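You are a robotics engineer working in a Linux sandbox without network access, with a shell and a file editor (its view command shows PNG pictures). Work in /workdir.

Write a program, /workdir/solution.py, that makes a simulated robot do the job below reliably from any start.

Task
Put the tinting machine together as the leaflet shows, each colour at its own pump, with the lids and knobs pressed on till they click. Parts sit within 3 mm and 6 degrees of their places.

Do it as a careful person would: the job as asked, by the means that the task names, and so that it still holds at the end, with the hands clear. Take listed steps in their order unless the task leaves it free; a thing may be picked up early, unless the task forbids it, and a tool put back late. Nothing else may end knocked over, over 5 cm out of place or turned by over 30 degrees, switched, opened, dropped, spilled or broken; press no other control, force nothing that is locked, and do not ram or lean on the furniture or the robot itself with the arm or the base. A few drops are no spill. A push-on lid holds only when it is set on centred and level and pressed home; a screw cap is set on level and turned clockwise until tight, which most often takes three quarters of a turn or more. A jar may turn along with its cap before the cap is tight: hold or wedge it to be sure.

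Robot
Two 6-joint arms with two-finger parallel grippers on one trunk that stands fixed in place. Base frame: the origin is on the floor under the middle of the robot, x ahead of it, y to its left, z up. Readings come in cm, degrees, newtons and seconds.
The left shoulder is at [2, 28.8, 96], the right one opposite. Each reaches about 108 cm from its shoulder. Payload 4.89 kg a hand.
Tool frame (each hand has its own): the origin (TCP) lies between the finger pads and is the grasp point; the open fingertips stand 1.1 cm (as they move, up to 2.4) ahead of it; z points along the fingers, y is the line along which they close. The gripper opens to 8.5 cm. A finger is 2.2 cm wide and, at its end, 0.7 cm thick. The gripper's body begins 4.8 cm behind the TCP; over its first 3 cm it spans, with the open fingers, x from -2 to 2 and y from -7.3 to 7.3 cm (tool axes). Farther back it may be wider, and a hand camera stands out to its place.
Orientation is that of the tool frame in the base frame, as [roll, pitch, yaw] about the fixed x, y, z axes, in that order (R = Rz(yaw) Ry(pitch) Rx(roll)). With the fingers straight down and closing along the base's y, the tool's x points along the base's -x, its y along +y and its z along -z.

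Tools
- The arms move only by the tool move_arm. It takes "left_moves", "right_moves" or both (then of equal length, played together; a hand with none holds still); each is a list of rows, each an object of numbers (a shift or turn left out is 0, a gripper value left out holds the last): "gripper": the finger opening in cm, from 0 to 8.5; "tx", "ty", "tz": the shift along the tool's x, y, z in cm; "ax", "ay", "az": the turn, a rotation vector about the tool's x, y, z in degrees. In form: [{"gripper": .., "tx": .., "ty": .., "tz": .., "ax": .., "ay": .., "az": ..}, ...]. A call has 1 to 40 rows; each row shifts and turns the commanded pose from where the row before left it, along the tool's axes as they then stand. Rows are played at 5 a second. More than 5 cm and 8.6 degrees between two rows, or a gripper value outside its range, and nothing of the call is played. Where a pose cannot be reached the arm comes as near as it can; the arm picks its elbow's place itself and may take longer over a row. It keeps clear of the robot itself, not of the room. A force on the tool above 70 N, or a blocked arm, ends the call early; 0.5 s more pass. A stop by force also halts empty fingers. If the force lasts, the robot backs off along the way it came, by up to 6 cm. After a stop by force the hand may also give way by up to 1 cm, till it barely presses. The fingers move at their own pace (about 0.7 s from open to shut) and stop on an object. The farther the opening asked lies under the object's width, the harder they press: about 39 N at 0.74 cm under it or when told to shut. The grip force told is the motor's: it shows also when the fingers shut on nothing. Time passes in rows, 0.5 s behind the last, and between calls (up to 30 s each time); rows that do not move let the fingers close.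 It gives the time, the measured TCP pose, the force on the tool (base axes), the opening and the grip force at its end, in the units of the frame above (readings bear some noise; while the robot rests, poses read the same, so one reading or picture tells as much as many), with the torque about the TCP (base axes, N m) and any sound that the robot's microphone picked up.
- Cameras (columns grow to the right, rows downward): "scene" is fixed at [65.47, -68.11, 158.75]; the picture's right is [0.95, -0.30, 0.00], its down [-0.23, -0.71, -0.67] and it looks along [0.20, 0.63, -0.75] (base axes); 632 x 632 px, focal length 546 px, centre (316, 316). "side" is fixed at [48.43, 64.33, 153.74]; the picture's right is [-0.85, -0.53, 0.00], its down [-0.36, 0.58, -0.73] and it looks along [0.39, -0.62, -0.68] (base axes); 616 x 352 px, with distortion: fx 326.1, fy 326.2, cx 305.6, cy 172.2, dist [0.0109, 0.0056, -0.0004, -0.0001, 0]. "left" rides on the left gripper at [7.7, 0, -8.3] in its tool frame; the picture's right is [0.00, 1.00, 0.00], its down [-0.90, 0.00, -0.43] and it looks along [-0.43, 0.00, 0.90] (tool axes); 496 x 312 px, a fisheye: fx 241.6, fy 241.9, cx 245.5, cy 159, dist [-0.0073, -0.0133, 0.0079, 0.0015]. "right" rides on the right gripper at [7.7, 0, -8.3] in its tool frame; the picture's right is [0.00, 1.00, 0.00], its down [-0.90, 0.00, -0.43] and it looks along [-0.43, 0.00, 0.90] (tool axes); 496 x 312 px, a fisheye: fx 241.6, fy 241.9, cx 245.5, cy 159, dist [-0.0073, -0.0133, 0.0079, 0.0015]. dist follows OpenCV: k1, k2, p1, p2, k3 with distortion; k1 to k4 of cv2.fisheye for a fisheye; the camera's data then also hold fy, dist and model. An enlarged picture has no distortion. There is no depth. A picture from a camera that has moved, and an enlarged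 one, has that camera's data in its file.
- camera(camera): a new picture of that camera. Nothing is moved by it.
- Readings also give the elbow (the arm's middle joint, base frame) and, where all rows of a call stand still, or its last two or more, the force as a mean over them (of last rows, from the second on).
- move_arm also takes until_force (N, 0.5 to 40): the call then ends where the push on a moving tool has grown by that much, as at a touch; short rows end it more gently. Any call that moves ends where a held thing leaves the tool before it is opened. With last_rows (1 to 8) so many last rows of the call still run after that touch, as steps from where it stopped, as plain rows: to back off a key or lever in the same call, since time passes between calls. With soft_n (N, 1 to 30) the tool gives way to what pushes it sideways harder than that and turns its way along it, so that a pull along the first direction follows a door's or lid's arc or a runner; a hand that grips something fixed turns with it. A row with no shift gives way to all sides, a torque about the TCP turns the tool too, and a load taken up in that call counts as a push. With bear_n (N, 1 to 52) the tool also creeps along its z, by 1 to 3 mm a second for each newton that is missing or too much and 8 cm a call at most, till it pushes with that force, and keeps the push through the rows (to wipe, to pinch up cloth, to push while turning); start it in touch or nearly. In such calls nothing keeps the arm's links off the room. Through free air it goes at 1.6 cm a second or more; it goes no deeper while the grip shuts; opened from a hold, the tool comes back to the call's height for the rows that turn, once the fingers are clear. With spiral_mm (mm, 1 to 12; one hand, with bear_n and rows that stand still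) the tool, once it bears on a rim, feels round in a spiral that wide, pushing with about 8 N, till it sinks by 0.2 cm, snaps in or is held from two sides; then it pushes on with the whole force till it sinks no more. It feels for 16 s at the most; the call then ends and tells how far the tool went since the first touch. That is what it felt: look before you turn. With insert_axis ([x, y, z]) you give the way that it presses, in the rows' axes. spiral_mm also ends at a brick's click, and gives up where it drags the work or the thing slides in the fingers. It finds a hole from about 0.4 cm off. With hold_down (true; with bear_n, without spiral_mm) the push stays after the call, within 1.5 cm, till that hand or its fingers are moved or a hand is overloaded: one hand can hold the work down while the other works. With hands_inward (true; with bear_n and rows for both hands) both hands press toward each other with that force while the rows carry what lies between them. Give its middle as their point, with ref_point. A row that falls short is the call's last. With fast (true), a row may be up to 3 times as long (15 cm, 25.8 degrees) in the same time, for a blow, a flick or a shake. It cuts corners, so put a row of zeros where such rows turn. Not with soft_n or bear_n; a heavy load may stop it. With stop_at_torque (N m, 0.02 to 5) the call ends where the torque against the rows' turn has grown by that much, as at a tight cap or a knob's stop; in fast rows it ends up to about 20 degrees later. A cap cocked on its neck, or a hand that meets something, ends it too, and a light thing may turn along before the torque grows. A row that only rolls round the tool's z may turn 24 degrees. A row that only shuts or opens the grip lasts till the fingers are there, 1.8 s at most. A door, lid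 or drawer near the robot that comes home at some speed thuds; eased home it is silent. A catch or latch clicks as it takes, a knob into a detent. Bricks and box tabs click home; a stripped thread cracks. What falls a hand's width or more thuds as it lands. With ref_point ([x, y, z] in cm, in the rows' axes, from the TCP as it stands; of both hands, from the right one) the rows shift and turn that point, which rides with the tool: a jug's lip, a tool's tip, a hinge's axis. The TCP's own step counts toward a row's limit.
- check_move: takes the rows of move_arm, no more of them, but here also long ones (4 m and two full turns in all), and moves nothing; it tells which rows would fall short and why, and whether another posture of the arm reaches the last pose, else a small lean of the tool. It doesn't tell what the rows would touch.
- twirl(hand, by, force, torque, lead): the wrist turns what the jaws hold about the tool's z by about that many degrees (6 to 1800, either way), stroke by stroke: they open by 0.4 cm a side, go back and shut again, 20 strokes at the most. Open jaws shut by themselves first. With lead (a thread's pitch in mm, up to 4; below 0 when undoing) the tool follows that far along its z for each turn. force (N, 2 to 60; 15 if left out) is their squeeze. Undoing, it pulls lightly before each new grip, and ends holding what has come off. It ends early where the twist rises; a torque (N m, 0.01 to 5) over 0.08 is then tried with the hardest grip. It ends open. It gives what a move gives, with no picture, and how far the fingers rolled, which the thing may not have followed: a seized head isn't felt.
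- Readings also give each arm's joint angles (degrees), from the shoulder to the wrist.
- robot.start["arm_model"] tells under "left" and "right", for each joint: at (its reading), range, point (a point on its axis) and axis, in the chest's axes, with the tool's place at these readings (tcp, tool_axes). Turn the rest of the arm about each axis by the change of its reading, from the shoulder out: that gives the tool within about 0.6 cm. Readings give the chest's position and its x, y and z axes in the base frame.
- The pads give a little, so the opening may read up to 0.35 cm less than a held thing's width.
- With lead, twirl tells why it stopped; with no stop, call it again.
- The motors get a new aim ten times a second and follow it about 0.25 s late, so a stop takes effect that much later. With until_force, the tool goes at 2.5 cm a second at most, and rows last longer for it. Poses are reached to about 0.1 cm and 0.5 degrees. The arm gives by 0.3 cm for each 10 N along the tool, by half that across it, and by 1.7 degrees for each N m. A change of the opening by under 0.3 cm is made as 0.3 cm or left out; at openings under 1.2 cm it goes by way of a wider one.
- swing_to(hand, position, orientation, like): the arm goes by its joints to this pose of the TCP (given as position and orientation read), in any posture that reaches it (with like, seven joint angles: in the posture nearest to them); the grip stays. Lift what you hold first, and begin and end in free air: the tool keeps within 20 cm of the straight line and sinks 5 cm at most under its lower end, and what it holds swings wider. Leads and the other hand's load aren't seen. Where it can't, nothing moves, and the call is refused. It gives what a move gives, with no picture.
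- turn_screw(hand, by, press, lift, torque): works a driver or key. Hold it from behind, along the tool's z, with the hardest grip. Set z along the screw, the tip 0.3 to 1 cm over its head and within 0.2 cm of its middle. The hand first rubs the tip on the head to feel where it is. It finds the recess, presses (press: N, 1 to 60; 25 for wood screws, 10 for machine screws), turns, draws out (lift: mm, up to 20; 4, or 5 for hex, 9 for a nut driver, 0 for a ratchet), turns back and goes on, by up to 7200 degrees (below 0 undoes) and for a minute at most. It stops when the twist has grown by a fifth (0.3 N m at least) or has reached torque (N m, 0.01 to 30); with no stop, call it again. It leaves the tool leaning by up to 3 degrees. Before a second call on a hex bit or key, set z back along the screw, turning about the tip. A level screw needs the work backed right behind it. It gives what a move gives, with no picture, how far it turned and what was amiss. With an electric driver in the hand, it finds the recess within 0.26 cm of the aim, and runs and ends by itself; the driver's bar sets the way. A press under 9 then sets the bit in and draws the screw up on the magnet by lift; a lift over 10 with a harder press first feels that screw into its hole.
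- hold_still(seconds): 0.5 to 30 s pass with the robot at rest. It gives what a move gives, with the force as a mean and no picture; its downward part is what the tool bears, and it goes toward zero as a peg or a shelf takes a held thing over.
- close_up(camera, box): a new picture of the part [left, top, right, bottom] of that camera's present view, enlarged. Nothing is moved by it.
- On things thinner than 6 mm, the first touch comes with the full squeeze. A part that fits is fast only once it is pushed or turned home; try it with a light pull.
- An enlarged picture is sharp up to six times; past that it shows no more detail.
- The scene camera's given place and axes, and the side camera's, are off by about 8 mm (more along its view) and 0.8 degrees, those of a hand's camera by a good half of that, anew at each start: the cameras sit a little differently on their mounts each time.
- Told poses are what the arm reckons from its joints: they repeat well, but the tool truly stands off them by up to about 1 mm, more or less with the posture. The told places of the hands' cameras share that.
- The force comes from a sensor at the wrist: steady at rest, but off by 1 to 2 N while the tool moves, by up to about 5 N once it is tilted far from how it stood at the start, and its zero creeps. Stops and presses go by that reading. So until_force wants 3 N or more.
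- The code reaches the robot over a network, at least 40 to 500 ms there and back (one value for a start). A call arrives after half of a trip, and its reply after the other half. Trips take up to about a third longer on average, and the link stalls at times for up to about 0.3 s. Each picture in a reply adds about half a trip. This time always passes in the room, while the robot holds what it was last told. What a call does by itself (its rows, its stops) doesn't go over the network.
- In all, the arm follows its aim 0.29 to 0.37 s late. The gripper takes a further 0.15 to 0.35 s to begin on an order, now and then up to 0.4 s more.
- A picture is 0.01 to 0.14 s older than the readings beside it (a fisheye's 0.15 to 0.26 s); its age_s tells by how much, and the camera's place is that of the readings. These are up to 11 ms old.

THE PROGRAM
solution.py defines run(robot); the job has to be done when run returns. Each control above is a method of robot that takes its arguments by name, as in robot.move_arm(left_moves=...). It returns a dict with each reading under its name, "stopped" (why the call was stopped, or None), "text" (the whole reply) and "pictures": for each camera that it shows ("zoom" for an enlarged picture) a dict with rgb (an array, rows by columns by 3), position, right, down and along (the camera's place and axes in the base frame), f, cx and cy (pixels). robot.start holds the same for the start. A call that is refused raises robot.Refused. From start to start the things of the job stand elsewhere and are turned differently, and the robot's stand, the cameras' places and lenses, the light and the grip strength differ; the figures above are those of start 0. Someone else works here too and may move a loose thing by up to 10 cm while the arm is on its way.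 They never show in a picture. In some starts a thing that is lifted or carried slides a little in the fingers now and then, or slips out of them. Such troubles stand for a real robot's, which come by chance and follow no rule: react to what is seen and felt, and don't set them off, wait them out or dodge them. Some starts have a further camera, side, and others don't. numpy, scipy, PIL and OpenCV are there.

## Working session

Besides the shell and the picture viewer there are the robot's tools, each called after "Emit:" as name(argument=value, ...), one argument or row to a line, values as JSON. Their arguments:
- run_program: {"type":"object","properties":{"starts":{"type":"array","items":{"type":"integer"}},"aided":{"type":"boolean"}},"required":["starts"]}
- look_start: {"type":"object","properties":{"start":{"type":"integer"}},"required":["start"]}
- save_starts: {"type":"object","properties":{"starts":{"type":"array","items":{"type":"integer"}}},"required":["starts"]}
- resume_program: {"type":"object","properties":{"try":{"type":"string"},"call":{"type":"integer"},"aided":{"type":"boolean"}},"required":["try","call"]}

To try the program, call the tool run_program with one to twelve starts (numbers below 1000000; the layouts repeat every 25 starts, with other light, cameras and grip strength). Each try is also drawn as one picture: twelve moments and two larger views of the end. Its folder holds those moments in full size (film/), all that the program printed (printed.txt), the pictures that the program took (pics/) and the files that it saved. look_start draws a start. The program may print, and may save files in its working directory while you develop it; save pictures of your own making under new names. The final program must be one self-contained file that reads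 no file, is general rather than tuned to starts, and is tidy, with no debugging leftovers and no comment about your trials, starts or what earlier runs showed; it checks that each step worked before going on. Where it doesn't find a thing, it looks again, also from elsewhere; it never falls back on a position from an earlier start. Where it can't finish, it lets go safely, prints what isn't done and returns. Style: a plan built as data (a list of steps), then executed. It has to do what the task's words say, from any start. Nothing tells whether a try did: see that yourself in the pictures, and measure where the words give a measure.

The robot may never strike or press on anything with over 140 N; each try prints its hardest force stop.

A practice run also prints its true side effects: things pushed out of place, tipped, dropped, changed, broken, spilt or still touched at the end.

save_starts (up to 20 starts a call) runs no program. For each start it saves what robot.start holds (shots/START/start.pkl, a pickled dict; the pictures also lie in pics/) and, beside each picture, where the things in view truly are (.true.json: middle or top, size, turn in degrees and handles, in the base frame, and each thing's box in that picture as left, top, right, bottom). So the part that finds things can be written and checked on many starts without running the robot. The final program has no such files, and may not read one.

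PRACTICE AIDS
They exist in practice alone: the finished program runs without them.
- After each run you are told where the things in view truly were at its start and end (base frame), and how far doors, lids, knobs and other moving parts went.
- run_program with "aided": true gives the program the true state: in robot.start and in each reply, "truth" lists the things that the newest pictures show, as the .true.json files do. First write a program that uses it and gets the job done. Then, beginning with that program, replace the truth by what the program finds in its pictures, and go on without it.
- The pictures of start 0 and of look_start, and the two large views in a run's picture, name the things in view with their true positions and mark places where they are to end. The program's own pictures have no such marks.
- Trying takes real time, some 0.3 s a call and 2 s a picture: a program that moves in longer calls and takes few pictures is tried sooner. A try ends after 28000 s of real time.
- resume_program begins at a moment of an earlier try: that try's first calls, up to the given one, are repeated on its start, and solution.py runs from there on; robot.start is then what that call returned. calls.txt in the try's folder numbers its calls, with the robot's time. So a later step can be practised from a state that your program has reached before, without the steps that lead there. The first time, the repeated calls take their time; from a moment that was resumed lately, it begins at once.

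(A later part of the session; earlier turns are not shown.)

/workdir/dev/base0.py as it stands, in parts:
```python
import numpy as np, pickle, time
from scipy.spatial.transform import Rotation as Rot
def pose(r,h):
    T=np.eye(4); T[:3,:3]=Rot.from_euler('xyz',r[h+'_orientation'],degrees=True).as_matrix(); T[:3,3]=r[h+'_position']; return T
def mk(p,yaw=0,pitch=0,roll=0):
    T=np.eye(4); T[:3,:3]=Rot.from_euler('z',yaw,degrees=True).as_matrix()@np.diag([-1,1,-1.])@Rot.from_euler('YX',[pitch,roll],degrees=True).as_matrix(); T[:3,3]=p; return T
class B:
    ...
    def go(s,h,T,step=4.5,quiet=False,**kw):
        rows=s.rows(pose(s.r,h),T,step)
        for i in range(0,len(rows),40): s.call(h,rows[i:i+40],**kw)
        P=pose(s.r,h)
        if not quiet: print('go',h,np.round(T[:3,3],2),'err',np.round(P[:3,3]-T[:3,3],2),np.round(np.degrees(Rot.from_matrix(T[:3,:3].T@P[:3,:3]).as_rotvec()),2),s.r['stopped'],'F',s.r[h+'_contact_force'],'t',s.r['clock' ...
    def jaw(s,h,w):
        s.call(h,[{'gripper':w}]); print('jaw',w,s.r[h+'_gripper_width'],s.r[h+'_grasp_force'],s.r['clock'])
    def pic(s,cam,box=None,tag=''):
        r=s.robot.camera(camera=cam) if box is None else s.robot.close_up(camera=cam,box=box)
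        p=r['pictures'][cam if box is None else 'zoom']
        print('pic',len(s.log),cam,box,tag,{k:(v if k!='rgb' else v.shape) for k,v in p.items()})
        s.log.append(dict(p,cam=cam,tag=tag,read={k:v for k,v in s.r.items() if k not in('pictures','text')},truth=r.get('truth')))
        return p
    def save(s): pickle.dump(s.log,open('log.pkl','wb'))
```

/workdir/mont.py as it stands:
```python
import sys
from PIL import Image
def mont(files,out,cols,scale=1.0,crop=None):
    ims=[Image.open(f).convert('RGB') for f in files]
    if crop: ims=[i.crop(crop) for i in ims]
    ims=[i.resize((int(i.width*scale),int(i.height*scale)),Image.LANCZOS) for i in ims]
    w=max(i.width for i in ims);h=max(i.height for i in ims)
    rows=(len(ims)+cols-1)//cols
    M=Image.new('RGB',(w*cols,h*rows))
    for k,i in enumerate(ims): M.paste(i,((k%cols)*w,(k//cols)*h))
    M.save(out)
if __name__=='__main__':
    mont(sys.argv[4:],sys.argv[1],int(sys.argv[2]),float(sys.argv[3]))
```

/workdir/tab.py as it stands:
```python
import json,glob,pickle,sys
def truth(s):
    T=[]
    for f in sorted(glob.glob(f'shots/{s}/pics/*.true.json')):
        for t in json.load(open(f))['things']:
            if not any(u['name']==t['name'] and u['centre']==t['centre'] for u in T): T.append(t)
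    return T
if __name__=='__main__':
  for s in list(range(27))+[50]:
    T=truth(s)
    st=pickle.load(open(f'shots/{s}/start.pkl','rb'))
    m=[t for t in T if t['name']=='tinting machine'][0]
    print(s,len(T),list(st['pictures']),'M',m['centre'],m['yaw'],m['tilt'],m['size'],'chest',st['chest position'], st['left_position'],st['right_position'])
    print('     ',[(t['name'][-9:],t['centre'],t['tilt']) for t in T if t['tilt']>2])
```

View /workdir/pics/m1.png

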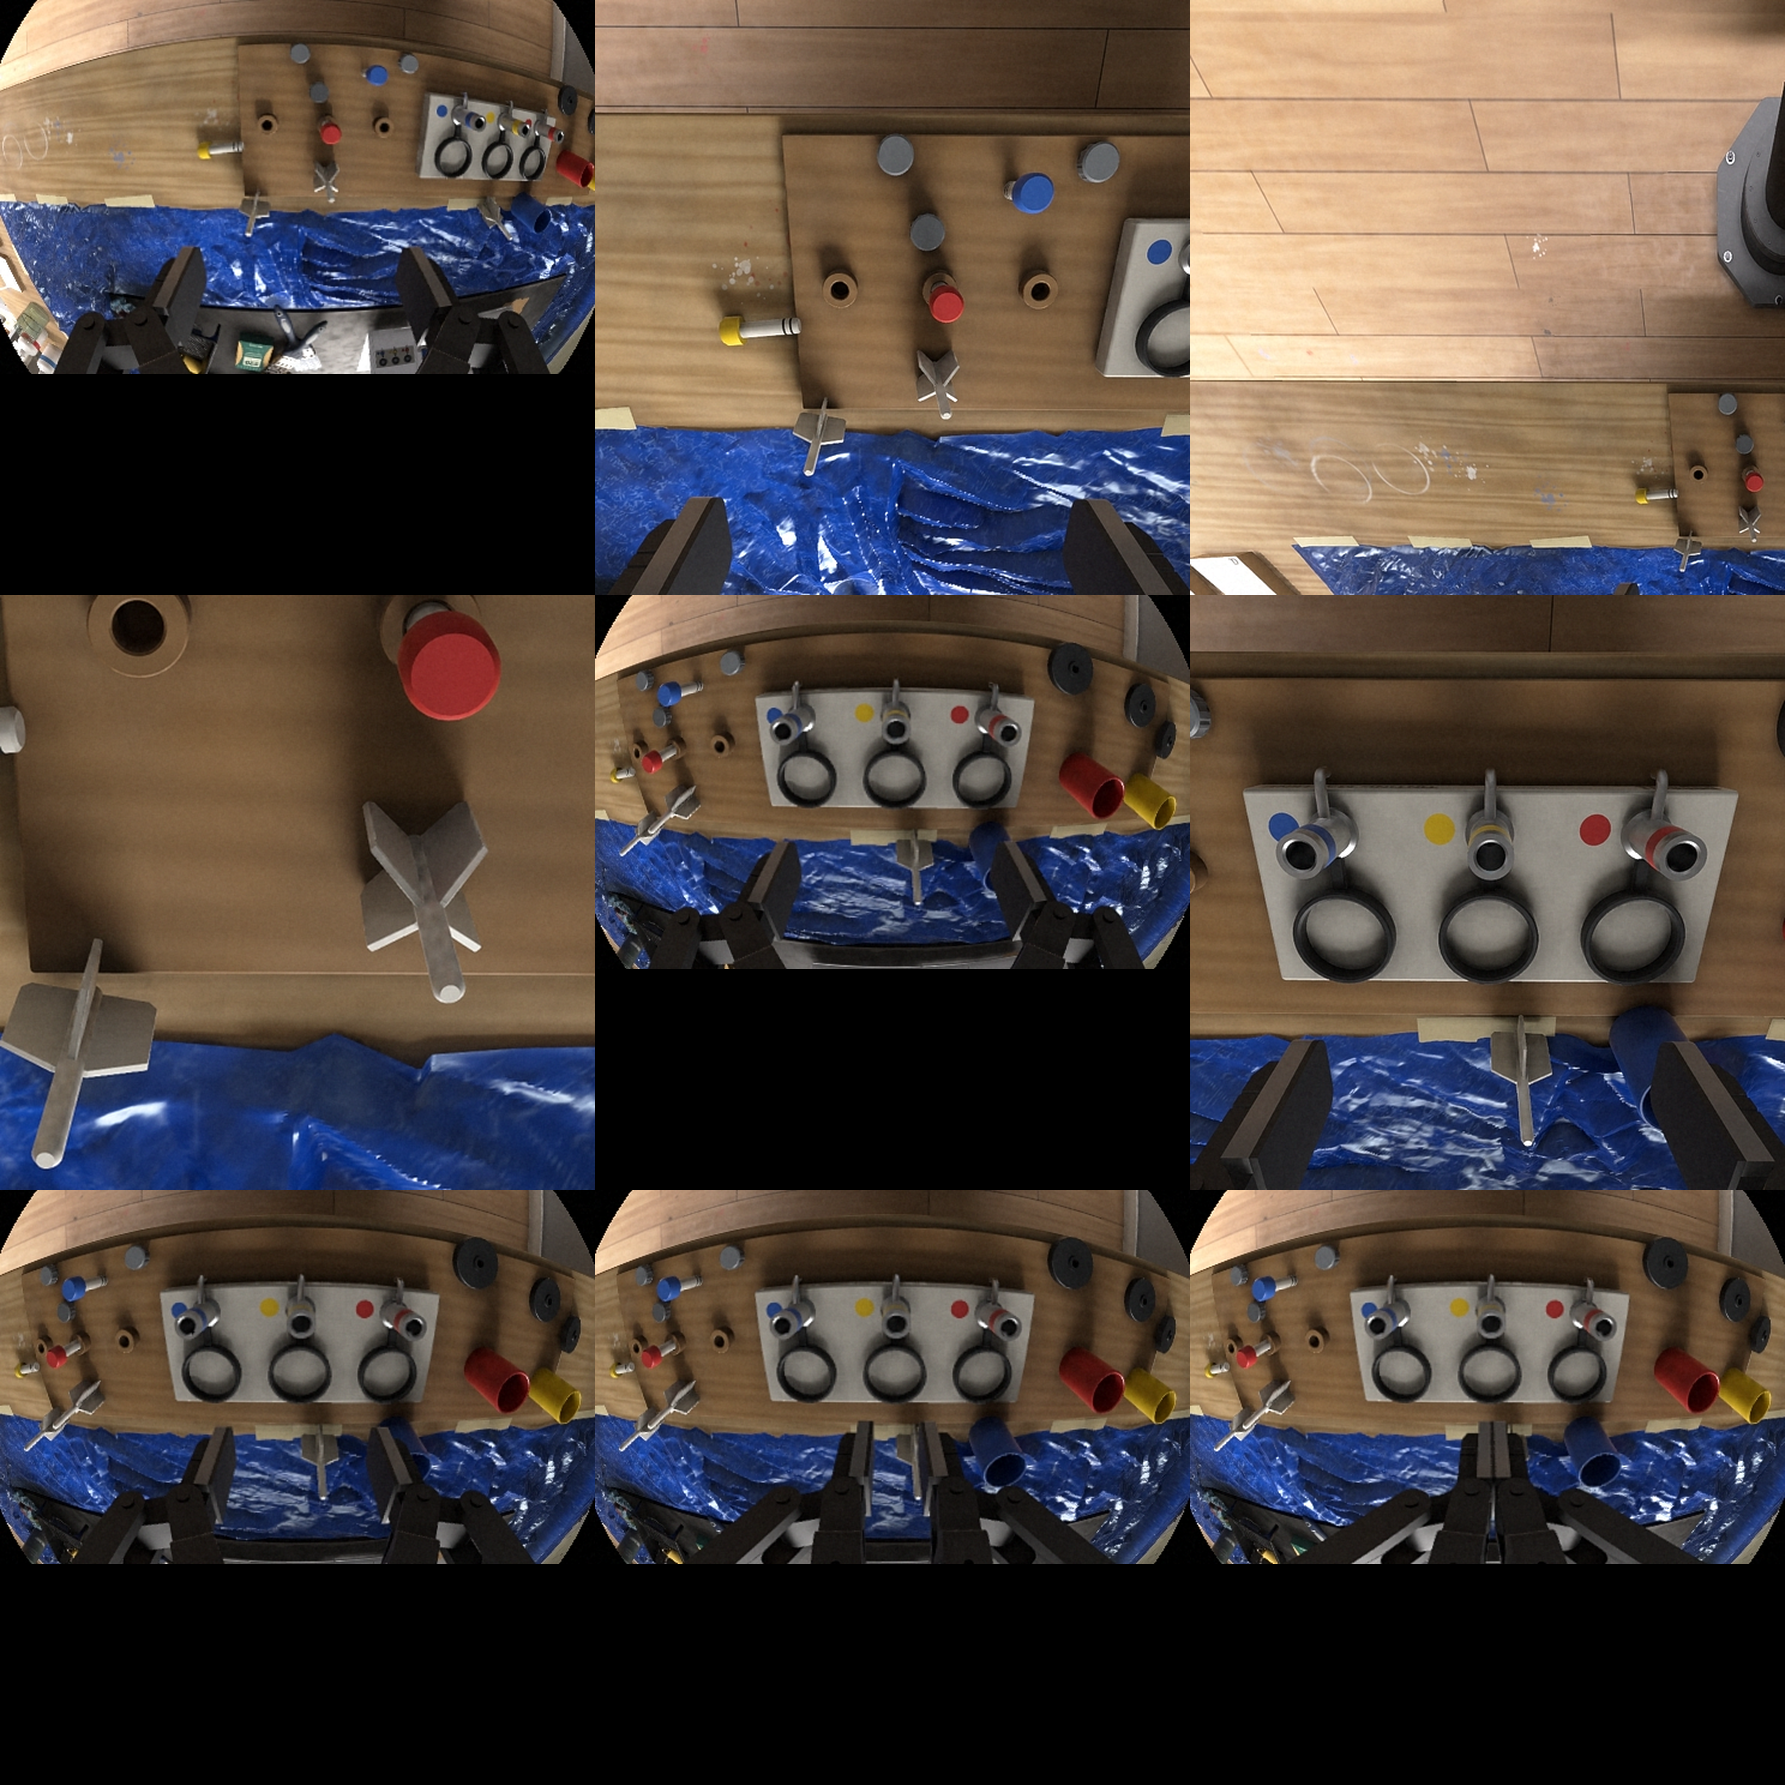

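```bash
cd /workdir; python3 - <<'E'
import pickle,numpy as np,sys
sys.path.insert(0,'dev')
from base0 import *
np.set_printoptions(precision=2,suppress=True,linewidth=200)
for s in list(range(0,27))+[50]:
    st=pickle.load(open(f'shots/{s}/start.pkl','rb'))
    o=[]
    for h in ('left','right'):
        p=st['pictures'][h];T=pose(st,h)
        o.append((T[:3,:3].T@(p['position']-T[:3,3]),T[:3,:3].T@p['along'],p['f'],p['rgb'].shape[:2],p.get('model')))
    sc=st['pictures']['scene']
    print(s,*o[0],'|',*o[1][2:],'|',sc['position'],sc['f'],sc['rgb'].shape[:2],sc.get('model'))
E
python3 mont.py pics/m2.png 4 0.75 shots/{12,13,14,15,16,17,18,19,20,21,22,24}/pics/000_scene.png
```

```text
0 [ 7.57  0.01 -8.37] [-0.43  0.    0.9 ] 241.6 (312, 496) fisheye | 241.6 (312, 496) fisheye | [ 65.47 -68.11 158.75] 545.6 (632, 632) None
1 [ 7.79  0.02 -8.38] [-0.43 -0.    0.9 ] 241.6 (312, 496) fisheye | 241.6 (312, 496) fisheye | [ 77.99  79.49 155.78] 502.3 (632, 632) None
2 [ 7.55 -0.06 -8.37] [-0.43 -0.    0.9 ] 241.6 (312, 496) fisheye | 241.6 (312, 496) fisheye | [ 68.36 -68.55 167.94] 558.2 (632, 632) None
3 [ 7.56 -0.1  -8.16] [-0.43 -0.    0.9 ] 241.6 (312, 496) fisheye | 241.6 (312, 496) fisheye | [ 59.99 -58.52 161.75] 640.6 (632, 632) None
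4 [ 7.75 -0.13 -8.4 ] [-0.43  0.    0.9 ] 241.6 (312, 496) fisheye | 241.6 (312, 496) fisheye | [ 55.39 -81.39 152.36] 528.7 (632, 632) None
5 [ 7.59 -0.04 -8.36] [-0.43  0.    0.9 ] 241.6 (312, 496) fisheye | 241.6 (312, 496) fisheye | [ 59.27 -61.95 173.31] 657.5 (632, 632) None
6 [ 7.61  0.02 -8.35] [-0.43  0.    0.9 ] 241.6 (312, 496) fisheye | 241.6 (312, 496) fisheye | [148.06  26.98 161.01] 623.5 (632, 632) None
7 [ 7.79  0.   -8.37] [-0.43  0.    0.9 ] 241.6 (312, 496) fisheye | 241.6 (312, 496) fisheye | [ 47.59 -72.54 199.68] 805.3 (632, 632) None
8 [ 7.63  0.11 -8.36] [-0.43 -0.    0.9 ] 241.6 (312, 496) fisheye | 241.6 (312, 496) fisheye | [ 54.21  76.54 146.7 ] 489.2 (632, 632) None
9 [ 7.68  0.09 -8.36] [-0.43 -0.    0.9 ] 241.6 (312, 496) fisheye | 241.6 (312, 496) fisheye | [ 64.26 -65.43 149.78] 519.6 (632, 632) None
10 [ 7.74 -0.1  -8.39] [-0.43  0.    0.9 ] 241.6 (312, 496) fisheye | 241.6 (312, 496) fisheye | [ 58.09  59.08 168.38] 610.0 (632, 632) None
11 [ 7.76  0.12 -8.36] [-0.43  0.    0.9 ] 241.6 (312, 496) fisheye | 241.6 (312, 496) fisheye | [ 64.85 -66.37 163.74] 648.6 (632, 632) None
12 [ 7.59 -0.02 -8.37] [-0.43 -0.    0.9 ] 241.6 (312, 496) fisheye | 241.6 (312, 496) fisheye | [ 64.81 -54.17 165.75] 569.5 (632, 632) None
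13 [ 7.56 -0.02 -8.39] [-0.43 -0.    0.9 ] 241.6 (312, 496) fisheye | 241.6 (312, 496) fisheye | [ 67.46  95.52 189.89] 774.5 (632, 632) None
14 [ 7.56  0.06 -8.34] [-0.43 -0.    0.9 ] 241.6 (312, 496) fisheye | 241.6 (312, 496) fisheye | [  44.92 -116.54  173.82] 868.2 (632, 632) None
15 [ 7.76  0.06 -8.37] [-0.43 -0.    0.9 ] 241.6 (312, 496) fisheye | 241.6 (312, 496) fisheye | [ 64.29  89.27 147.73] 567.1 (632, 632) None
16 [ 7.8  -0.   -8.35] [-0.43  0.    0.9 ] 241.6 (312, 496) fisheye | 241.6 (312, 496) fisheye | [ 52.45  67.71 144.28] 586.1 (632, 632) None
17 [ 7.79  0.01 -8.36] [-0.43  0.    0.9 ] 241.6 (312, 496) fisheye | 241.6 (312, 496) fisheye | [ 69.95 -56.52 162.7 ] 642.9 (632, 632) None
18 [ 7.72  0.13 -8.39] [-0.43 -0.    0.9 ] 241.6 (312, 496) fisheye | 241.6 (312, 496) fisheye | [ 55.81 -92.74 146.74] 641.3 (632, 632) None
19 [ 7.58 -0.06 -8.36] [-0.43 -0.    0.9 ] 241.6 (312, 496) fisheye | 241.6 (312, 496) fisheye | [ 62.32  52.91 173.79] 568.5 (632, 632) None
20 [ 7.65 -0.08 -8.35] [-0.43 -0.    0.9 ] 241.6 (312, 496) fisheye | 241.6 (312, 496) fisheye | [ 58.05  69.72 205.23] 784.7 (632, 632) None
21 [ 7.62  0.12 -8.38] [-0.43 -0.    0.9 ] 241.6 (312, 496) fisheye | 241.6 (312, 496) fisheye | [108.01 -76.74 149.35] 549.2 (632, 632) None
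22 [ 7.71 -0.06 -8.36] [-0.43  0.    0.9 ] 241.6 (312, 496) fisheye | 241.6 (312, 496) fisheye | [ 55.2  -78.52 155.19] 679.2 (632, 632) None
23 [ 7.78 -0.04 -8.35] [-0.43 -0.    0.9 ] 241.6 (312, 496) fisheye | 241.6 (312, 496) fisheye | [ 61.66 -56.51 176.57] 581.0 (632, 632) None
24 [ 7.64  0.15 -8.38] [-0.43  0.    0.9 ] 241.6 (312, 496) fisheye | 241.6 (312, 496) fisheye | [ 58.57 -46.   171.59] 628.6 (632, 632) None
25 [ 7.57 -0.02 -8.37] [-0.43 -0.    0.9 ] 241.6 (312, 496) fisheye | 241.6 (312, 496) fisheye | [ 58.58  63.77 164.47] 574.1 (632, 632) None
26 [ 8.   -0.03 -8.22] [-0.43 -0.    0.9 ] 241.6 (312, 496) fisheye | 241.6 (312, 496) fisheye | [114.38  71.66 151.82] 535.2 (632, 632) None
50 [ 7.83 -0.02 -8.35] [-0.43 -0.    0.9 ] 241.6 (312, 496) fisheye | 241.6 (312, 496) fisheye | [ 70.41 -59.07 173.49] 559.3 (632, 632) None
```

View /workdir/pics/m2.png

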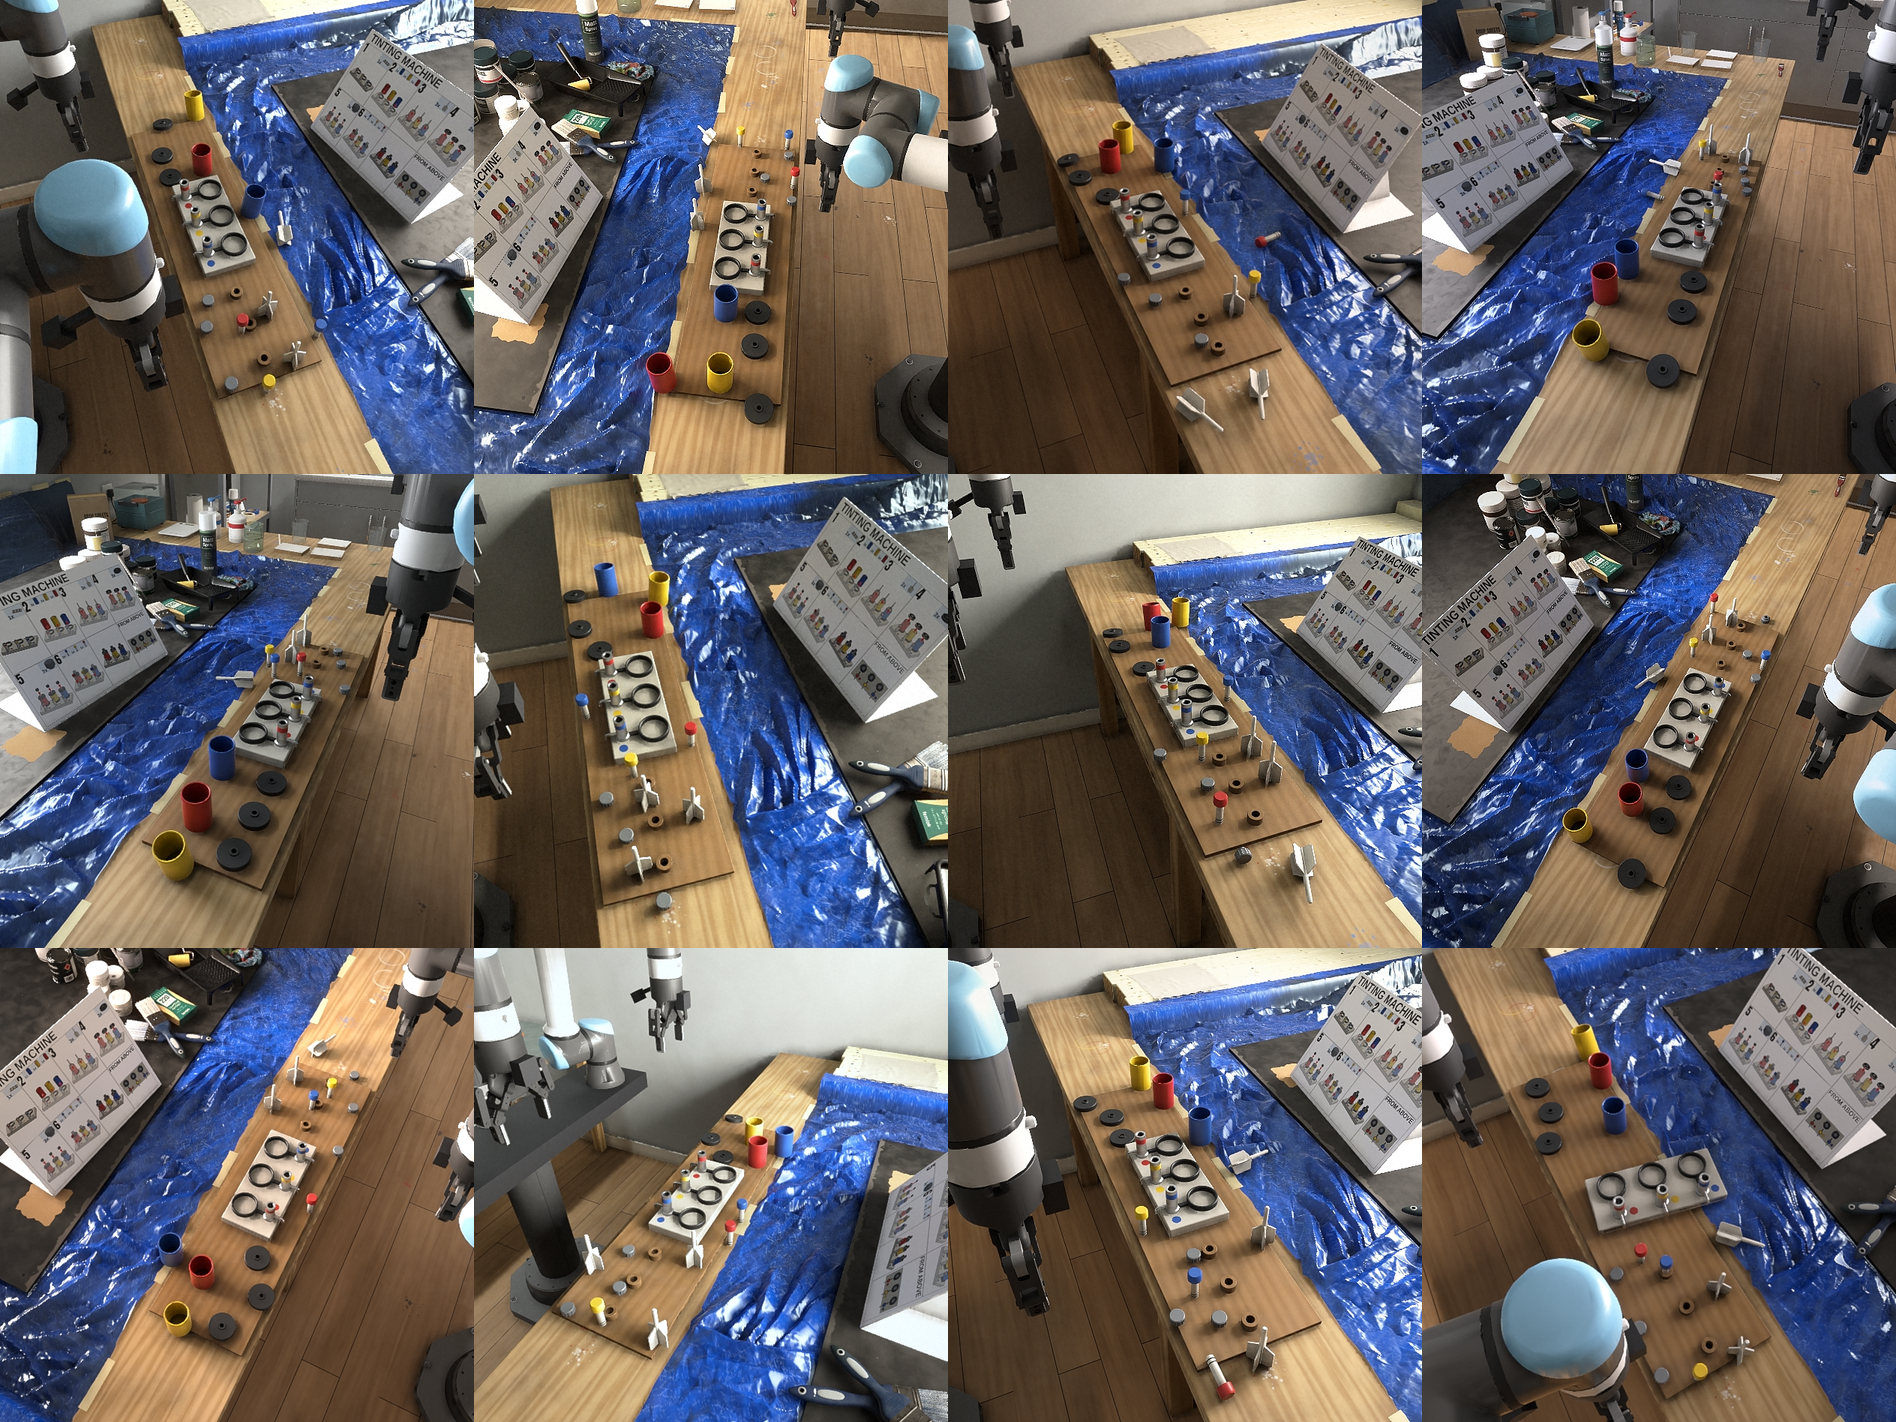

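```bash
cd /workdir; python3 - <<'E'
import re
s=open('dev/base0.py').read()
s=s.replace("""        print('pic',len(s.log),cam,box,tag,{k:(v if k!='rgb' else v.shape) for k,v in p.items()})\n""","")
s=s.replace("import numpy as np, pickle, time","import numpy as np, pickle, time, builtins\n_f=None\ndef print(*a):\n    global _f\n    _f=_f or open('log.txt','w'); builtins.print(*a,file=_f,flush=True)")
s+='''
    def zoom(s,h,p,rad,tag=''):
        T=pose(s.r,h); c=T[:3,3]+T[:3,:3]@[7.7,0,-8.33]
        ax=np.array([[0,1,0],[-.9023,0,-.4311],[-.4311,0,.9023]])@T[:3,:3].T
        q=ax@(np.array(p)-c); r=np.hypot(q[0],q[1]); th=np.arctan2(r,q[2])
        uv=np.array([245.5,159])+241.6*th*q[:2]/r; w=241.6*rad/np.linalg.norm(q)
        box=[int(max(0,uv[0]-w)),int(max(0,uv[1]-w)),int(min(496,uv[0]+w)),int(min(312,uv[1]+w))]
        try: return s.pic(h,box,tag)
        except s.robot.Refused as e: print('refused',box,e)
    def still(s): s.r=s.robot.hold_still(seconds=0.5)
'''
open('dev/base0.py','w').write(s)
from tab import truth
for t in truth(19): print(t['name'],t['centre'],t['yaw'],t['tilt'])
E
cat dev/base0.py > solution.py; cat >> solution.py <<'E'
def run(robot):
    b=B(robot); t0=time.time()
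    T=robot.start['truth']
    def th(n): return [np.array(t['centre']) for t in T if n in t['name']]
    M=th('machine')[0]
    b.go('left',mk([55,50,115]))
    def camat(h,c,yaw,lean):
        P=mk([0,0,0],yaw,-lean); P[:3,3]=np.array(c)-P[:3,:3]@[7.7,0,-8.33]; b.go(h,P); b.still()
    b.go('right',mk([60,-30,110],0,-20))
    print(pose(b.r,'right'))
    if pose(b.r,'right')[0,2]<0: 
        def camat(h,c,yaw,lean):
            P=mk([0,0,0],yaw,lean); P[:3,3]=np.array(c)-P[:3,:3]@[7.7,0,-8.33]; b.go(h,P); b.still()
    for y in (-40,-28,-14,-3):
        camat('right',[55,y,86],0,62)
        for t in T:
            c=np.array(t['centre'])
            if abs(c[1]-y)<8 and t['tilt']!=90:
                b.zoom('right',c,max(t['size'])*.6 if 'machine' not in t['name'] else 7,t['name']+' side')
    camat('right',[55,-20,115],0,0)
    for c,yaw,lean in (([66,-4,108],0,0),([66,-14,104],0,10),([70,-22,106],60,0),([66,6,106],-30,10),([76,-20,103],90,-5),([62,-4,98],0,30)):
        camat('right',c,yaw,lean); b.zoom('right',M,15,'machine'); b.zoom('right',M+[-1,0,0],7,'machine mid')
    for t in T:
        c=np.array(t['centre'])
        if c[1]<-15 and c[0]<95:
            for d,yaw in (([-8,0,20],0),([-12,-8,19],30)):
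                camat('right',c+d,yaw,10); b.zoom('right',c,max(t['size'])*.7,t['name'])
    b.go('right',mk([55,-50,115]))
    for y in (34,22):
        camat('left',[55,y,86],0,62)
        for t in T:
            c=np.array(t['centre'])
            if abs(c[1]-y)<9: b.zoom('left',c,max(t['size'])*.6,t['name']+' side')
    camat('left',[55,30,110],0,10)
    for t in T:
        c=np.array(t['centre'])
        if c[1]>10:
            for d,yaw in (([-8,0,20],0),([-12,8,19],-30)):
                camat('left',c+d,yaw,10); b.zoom('left',c,max(t['size'])*.7,t['name'])
    b.go('left',mk([60,25,110]))
    b.go('right',mk([60,-25,110],0,0))
    camat('right',[60,-35,118],90,62)
    b.zoom('right',[60,25,120],20,'hand')
    b.go('left',mk([60,25,110],-90)); b.zoom('right',[60,25,120],20,'hand')
    b.jaw('left',2); b.zoom('right',[60,25,120],20,'hand')
    b.save(); print(time.time()-t0)
E
```

```text
tinting machine [81.6, -3.7, 85.0] -89.0 0
red canister [84.2, 23.7, 84.7] -2.0 0
stirring paddle [97.4, -9.9, 82.1] 161.0 90
red plunger [92.2, -42.7, 84.2] 51.0 0
yellow canister [91.5, 33.9, 84.7] 126.0 0
stirring paddle [88.7, -31.6, 85.7] -44.0 0
yellow plunger [90.2, -23.6, 84.2] -90.0 0
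blue canister [86.9, 15.8, 84.7] -89.0 0
stirring paddle [85.2, -40.7, 85.7] -23.0 0
blue plunger [71.0, -28.0, 84.2] -85.0 0
canister lid [77.1, 36.8, 81.5] -104.0 16
grey stirrer knob [71.2, -22.9, 81.8] -74.0 0
canister lid [76.5, 23.9, 81.6] -89.0 0
grey stirrer knob [76.2, -29.9, 81.8] -122.0 0
canister lid [76.6, 15.1, 81.6] -89.0 0
grey stirrer knob [76.3, -47.0, 80.9] 44.0 180
```

Emit:
run_program(
  starts=[19],
  aided=true,
)

```text
start 19: the program ran to its end; ended at 182 s after 151 calls; force stops 0; side effects: none; picture: runs/005_start19/film.png
truly, at the start (base frame, cm): tinting machine middle [81.6, -3.7, 85.0], turned -89.0 degrees; red canister middle [84.2, 23.7, 84.7], turned -2.0 degrees; stirring paddle middle [97.4, -9.9, 82.1], turned 161.0 degrees; red plunger middle [92.2, -42.7, 84.2], turned 51.0 degrees; yellow canister middle [91.5, 33.9, 84.7], turned 126.0 degrees; stirring paddle middle [88.7, -31.6, 85.7], turned -44.0 degrees; yellow plunger middle [90.2, -23.6, 84.2], turned -90.0 degrees; blue canister middle [86.9, 15.8, 84.7], turned -89.0 degrees; stirring paddle middle [85.2, -40.7, 85.7], turned -23.0 degrees; blue plunger middle [71.0, -28.0, 84.2], turned -85.0 degrees; canister lid middle [77.1, 36.8, 81.5], turned -104.0 degrees; grey stirrer knob middle [71.2, -22.9, 81.8], turned -74.0 degrees; canister lid middle [76.5, 23.9, 81.6], turned -89.0 degrees; grey stirrer knob middle [76.2, -29.9, 81.8], turned -122.0 degrees; canister lid middle [76.6, 15.1, 81.6], turned -89.0 degrees; grey stirrer knob middle [76.3, -47.0, 80.9], turned 44.0 degrees
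truly, at the end (base frame, cm): tinting machine middle [81.6, -3.7, 85.0], turned -89.0 degrees; red canister middle [84.2, 23.7, 84.7], turned -2.0 degrees; stirring paddle middle [97.4, -9.9, 82.1], turned 161.0 degrees; red plunger middle [92.2, -42.7, 84.2], turned 51.0 degrees; yellow canister middle [91.5, 33.9, 84.7], turned 126.0 degrees; stirring paddle middle [88.7, -31.6, 85.7], turned -44.0 degrees; yellow plunger middle [90.2, -23.6, 84.2], turned -90.0 degrees; blue canister middle [86.9, 15.8, 84.7], turned -89.0 degrees; stirring paddle middle [85.2, -40.7, 85.7], turned -23.0 degrees; blue plunger middle [71.0, -28.0, 84.2], turned -85.0 degrees; canister lid middle [77.1, 36.8, 81.5], turned -104.0 degrees; grey stirrer knob middle [71.2, -22.9, 81.8], turned -74.0 degrees; canister lid middle [76.5, 23.9, 81.6], turned -89.0 degrees; grey stirrer knob middle [76.2, -29.9, 81.8], turned -122.0 degrees; canister lid middle [76.6, 15.1, 81.6], turned -89.0 degrees; grey stirrer knob middle [76.3, -47.0, 80.9], turned 44.0 degrees
```

```bash
cd /workdir; d=$(ls -d runs/* | tail -1); cut -c1-130 $d/log.txt | head -24;  tail -8 $d/log.txt; python3 -c "
import pickle
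L=pickle.load(open('$d/log.pkl','rb'))
print([(i,l['tag']) for i,l in enumerate(L)])"
```

```text
go left [ 55.  50. 115.] err [-0.01  0.02 -0.02] [ 0.3 -0.1  0.1] None F [0.3, -0.1, -0.2] t 2.6
go right [ 60. -30. 110.] err [ 0.01 -0.01  0.09] [0.37 0.   0.19] None F [1.1, 0.0, 0.0] t 4.6
[[-9.39686896e-01  5.28139776e-03  3.41995094e-01  6.00100000e+01]
 [ 3.28013938e-03  9.99973949e-01 -6.42978866e-03 -3.00100000e+01]
 [-3.42020143e-01 -4.92019658e-03 -9.39679740e-01  1.10090000e+02]
 [ 0.00000000e+00  0.00000000e+00  0.00000000e+00  1.00000000e+00]]
go right [ 65.97 -40.    88.89] err [-0.02  0.12 -0.11] [-0.34  0.4   0.14] None F [1.2, 0.0, 0.4] t 6.7
go right [ 65.97 -28.    88.89] err [-0.05  0.01 -0.05] [-0.1 -0.4 -0. ] None F [0.8, 0.0, 0.5] t 10.7
go right [ 65.97 -14.    88.89] err [0.03 0.1  0.02] [ 0.3 -0.  -0. ] None F [1.0, -0.5, 0.2] t 15.7
go right [65.97 -3.   88.89] err [ 0.   -0.06 -0.06] [ 0.21  0.1  -0.05] None F [1.4, -0.4, 0.1] t 18.5
go right [ 62.7  -20.   106.67] err [ 0.04 -0.02  0.01] [-0.1 -0.4 -0.1] None F [0.3, 0.7, -1.1] t 22.7
go right [73.7  -4.   99.67] err [-0.01  0.01 -0.03] [ 0.1  0.5 -0.1] None F [0.5, 0.0, -0.4] t 25.9
go right [ 75.03 -14.    97.13] err [-0.01 -0.01  0.03] [-0.23 -0.    0.39] None F [0.7, 0.0, -0.2] t 29.6
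go right [ 73.85 -15.33  97.67] err [ 0.01 -0.02  0.01] [-0.  -0.3 -0.4] None F [0.4, 0.5, -0.5] t 34.2
go right [73.82  1.49 99.13] err [ 0.04  0.03 -0.14] [0.42 0.1  0.1 ] None F [0.1, -0.2, -0.4] t 39.6
go right [ 76.   -13.06  94.03] err [ 0.04 -0.02 -0.  ] [ 0.13  0.2  -0.3 ] None F [0.4, 0.2, -0.2] t 45.8
go right [72.83 -4.   94.64] err [0.08 0.01 0.04] [-0.2  -0.1   0.35] None F [1.1, -0.5, -0.1] t 51.2
go right [ 93.23 -42.7   97.33] err [-0.05 -0.05  0.03] [ 0.03 -0.    0.2 ] None F [0.4, 0.2, -0.4] t 56.4
go right [ 88.02 -46.19  96.33] err [-0.03 -0.01 -0.01] [ 0.2 -0.2  0. ] None F [1.1, 0.3, -0.4] t 59.8
go right [ 89.73 -31.6   98.83] err [-0.03 -0.04  0.01] [ 0.18  0.3  -0.1 ] None F [0.6, -0.4, -0.5] t 63.2
go right [ 84.52 -35.09  97.83] err [-0.01  0.01  0.08] [ 0.15 -0.3  -0.29] None F [1.2, -0.1, -0.3] t 66.6
go right [ 91.23 -23.6   97.33] err [-0.03  0.05 -0.01] [ 0.08  0.3  -0.1 ] None F [0.4, -0.3, -0.4] t 70.0
go right [ 86.02 -27.09  96.33] err [ 0.03  0.1  -0.01] [ 0.04 -0.3   0.2 ] None F [0.9, -0.3, -0.2] t 73.4
go right [ 86.23 -40.7   98.83] err [ 0.   -0.07  0.02] [-0.25  0.   -0.3 ] None F [0.1, 0.1, -0.3] t 76.8
go left [77.63 15.1  94.73] err [-0.07  0.    0.01] [0.03 0.2  0.2 ] None F [0.1, 0.1, 0.4] t 161.1
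go left [72.42 18.59 93.73] err [-0.06 -0.01 -0.09] [-0.2 -0.4 -0. ] None F [-0.1, -0.4, 0.2] t 164.5
go left [ 60.  25. 110.] err [0.07 0.   0.01] [ 0.1 -0.1  0.1] None F [-0.6, -0.1, -0.3] t 168.2
go right [ 60. -25. 110.] err [ 0.07 -0.01 -0.08] [ 0.1 -0.1  0.3] None F [0.1, -0.2, -0.2] t 170.5
go right [ 60.   -24.03 120.89] err [-0.02 -0.04  0.02] [ 0.05 -0.   -0.19] None F [2.6, 0.1, -1.5] t 174.2
go left [ 60.  25. 110.] err [0.03 0.09 0.03] [-0. -0.  0.] None F [0.4, -0.4, 0.5] t 179.2
jaw 2 2.04 0.1 181.6
174.97992968559265
[(0, 'red plunger side'), (1, 'stirring paddle side'), (2, 'grey stirrer knob side'), (3, 'stirring paddle side'), (4, 'yellow plunger side'), (5, 'blue plunger side'), (6, 'grey stirrer knob side'), (7, 'grey stirrer knob side'), (8, 'tinting machine side'), (9, 'machine'), (10, 'machine mid'), (11, 'machine'), (12, 'machine mid'), (13, 'machine'), (14, 'machine mid'), (15, 'machine'), (16, 'machine mid'), (17, 'machine'), (18, 'machine mid'), (19, 'machine'), (20, 'machine mid'), (21, 'red plunger'), (22, 'red plunger'), (23, 'stirring paddle'), (24, 'stirring paddle'), (25, 'yellow plunger'), (26, 'yellow plunger'), (27, 'stirring paddle'), (28, 'stirring paddle'), (29, 'blue plunger'), (30, 'blue plunger'), (31, 'grey stirrer knob'), (32, 'grey stirrer knob'), (33, 'grey stirrer knob'), (34, 'grey stirrer knob'), (35, 'grey stirrer knob'), (36, 'grey stirrer knob'), (37, 'yellow canister side'), (38, 'canister lid side'), (39, 'red canister side'), (40, 'blue canister side'), (41, 'canister lid side'), (42, 'canister lid side'), (43, 'red canister'), (44, 'red canister'), (45, 'yellow canister'), (46, 'yellow canister'), (47, 'blue canister'), (48, 'blue canister'), (49, 'canister lid'), (50, 'canister lid'), (51, 'canister lid'), (52, 'canister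 lid'), (53, 'canister lid'), (54, 'canister lid'), (55, 'hand'), (56, 'hand'), (57, 'hand')]
```

```bash
cd /workdir; cat > lm.py <<'E'
import sys,pickle,numpy as np,cv2
from PIL import Image
def sheet(ims,out,cols,scale=1.0,labels=None):
    ims=[cv2.resize(np.ascontiguousarray(i),None,fx=scale,fy=scale,interpolation=cv2.INTER_AREA if scale<1 else cv2.INTER_CUBIC) for i in ims]
    h=max(i.shape[0] for i in ims);w=max(i.shape[1] for i in ims);rows=(len(ims)+cols-1)//cols
    M=np.zeros((h*rows,w*cols,3),np.uint8)
    for k,i in enumerate(ims):
        if labels is not None: cv2.putText(i,str(labels[k]),(4,14),0,.5,(0,255,0),1)
        M[k//cols*h:k//cols*h+i.shape[0],k%cols*w:k%cols*w+i.shape[1]]=i
    Image.fromarray(M).save(out)
if __name__=='__main__':
    L=pickle.load(open(sys.argv[1]+'/log.pkl','rb')); idx=[int(a) for a in sys.argv[4:]]
    sheet([L[i]['rgb'] for i in idx],'pics/m1.png',int(sys.argv[2]),float(sys.argv[3]),[f"{i} {L[i]['tag']}" for i in idx])
E
python3 lm.py runs/005_start19 4 1 1 2 5 6 8 39 41 35 20 55 56 57
```

```text
(no output)
```

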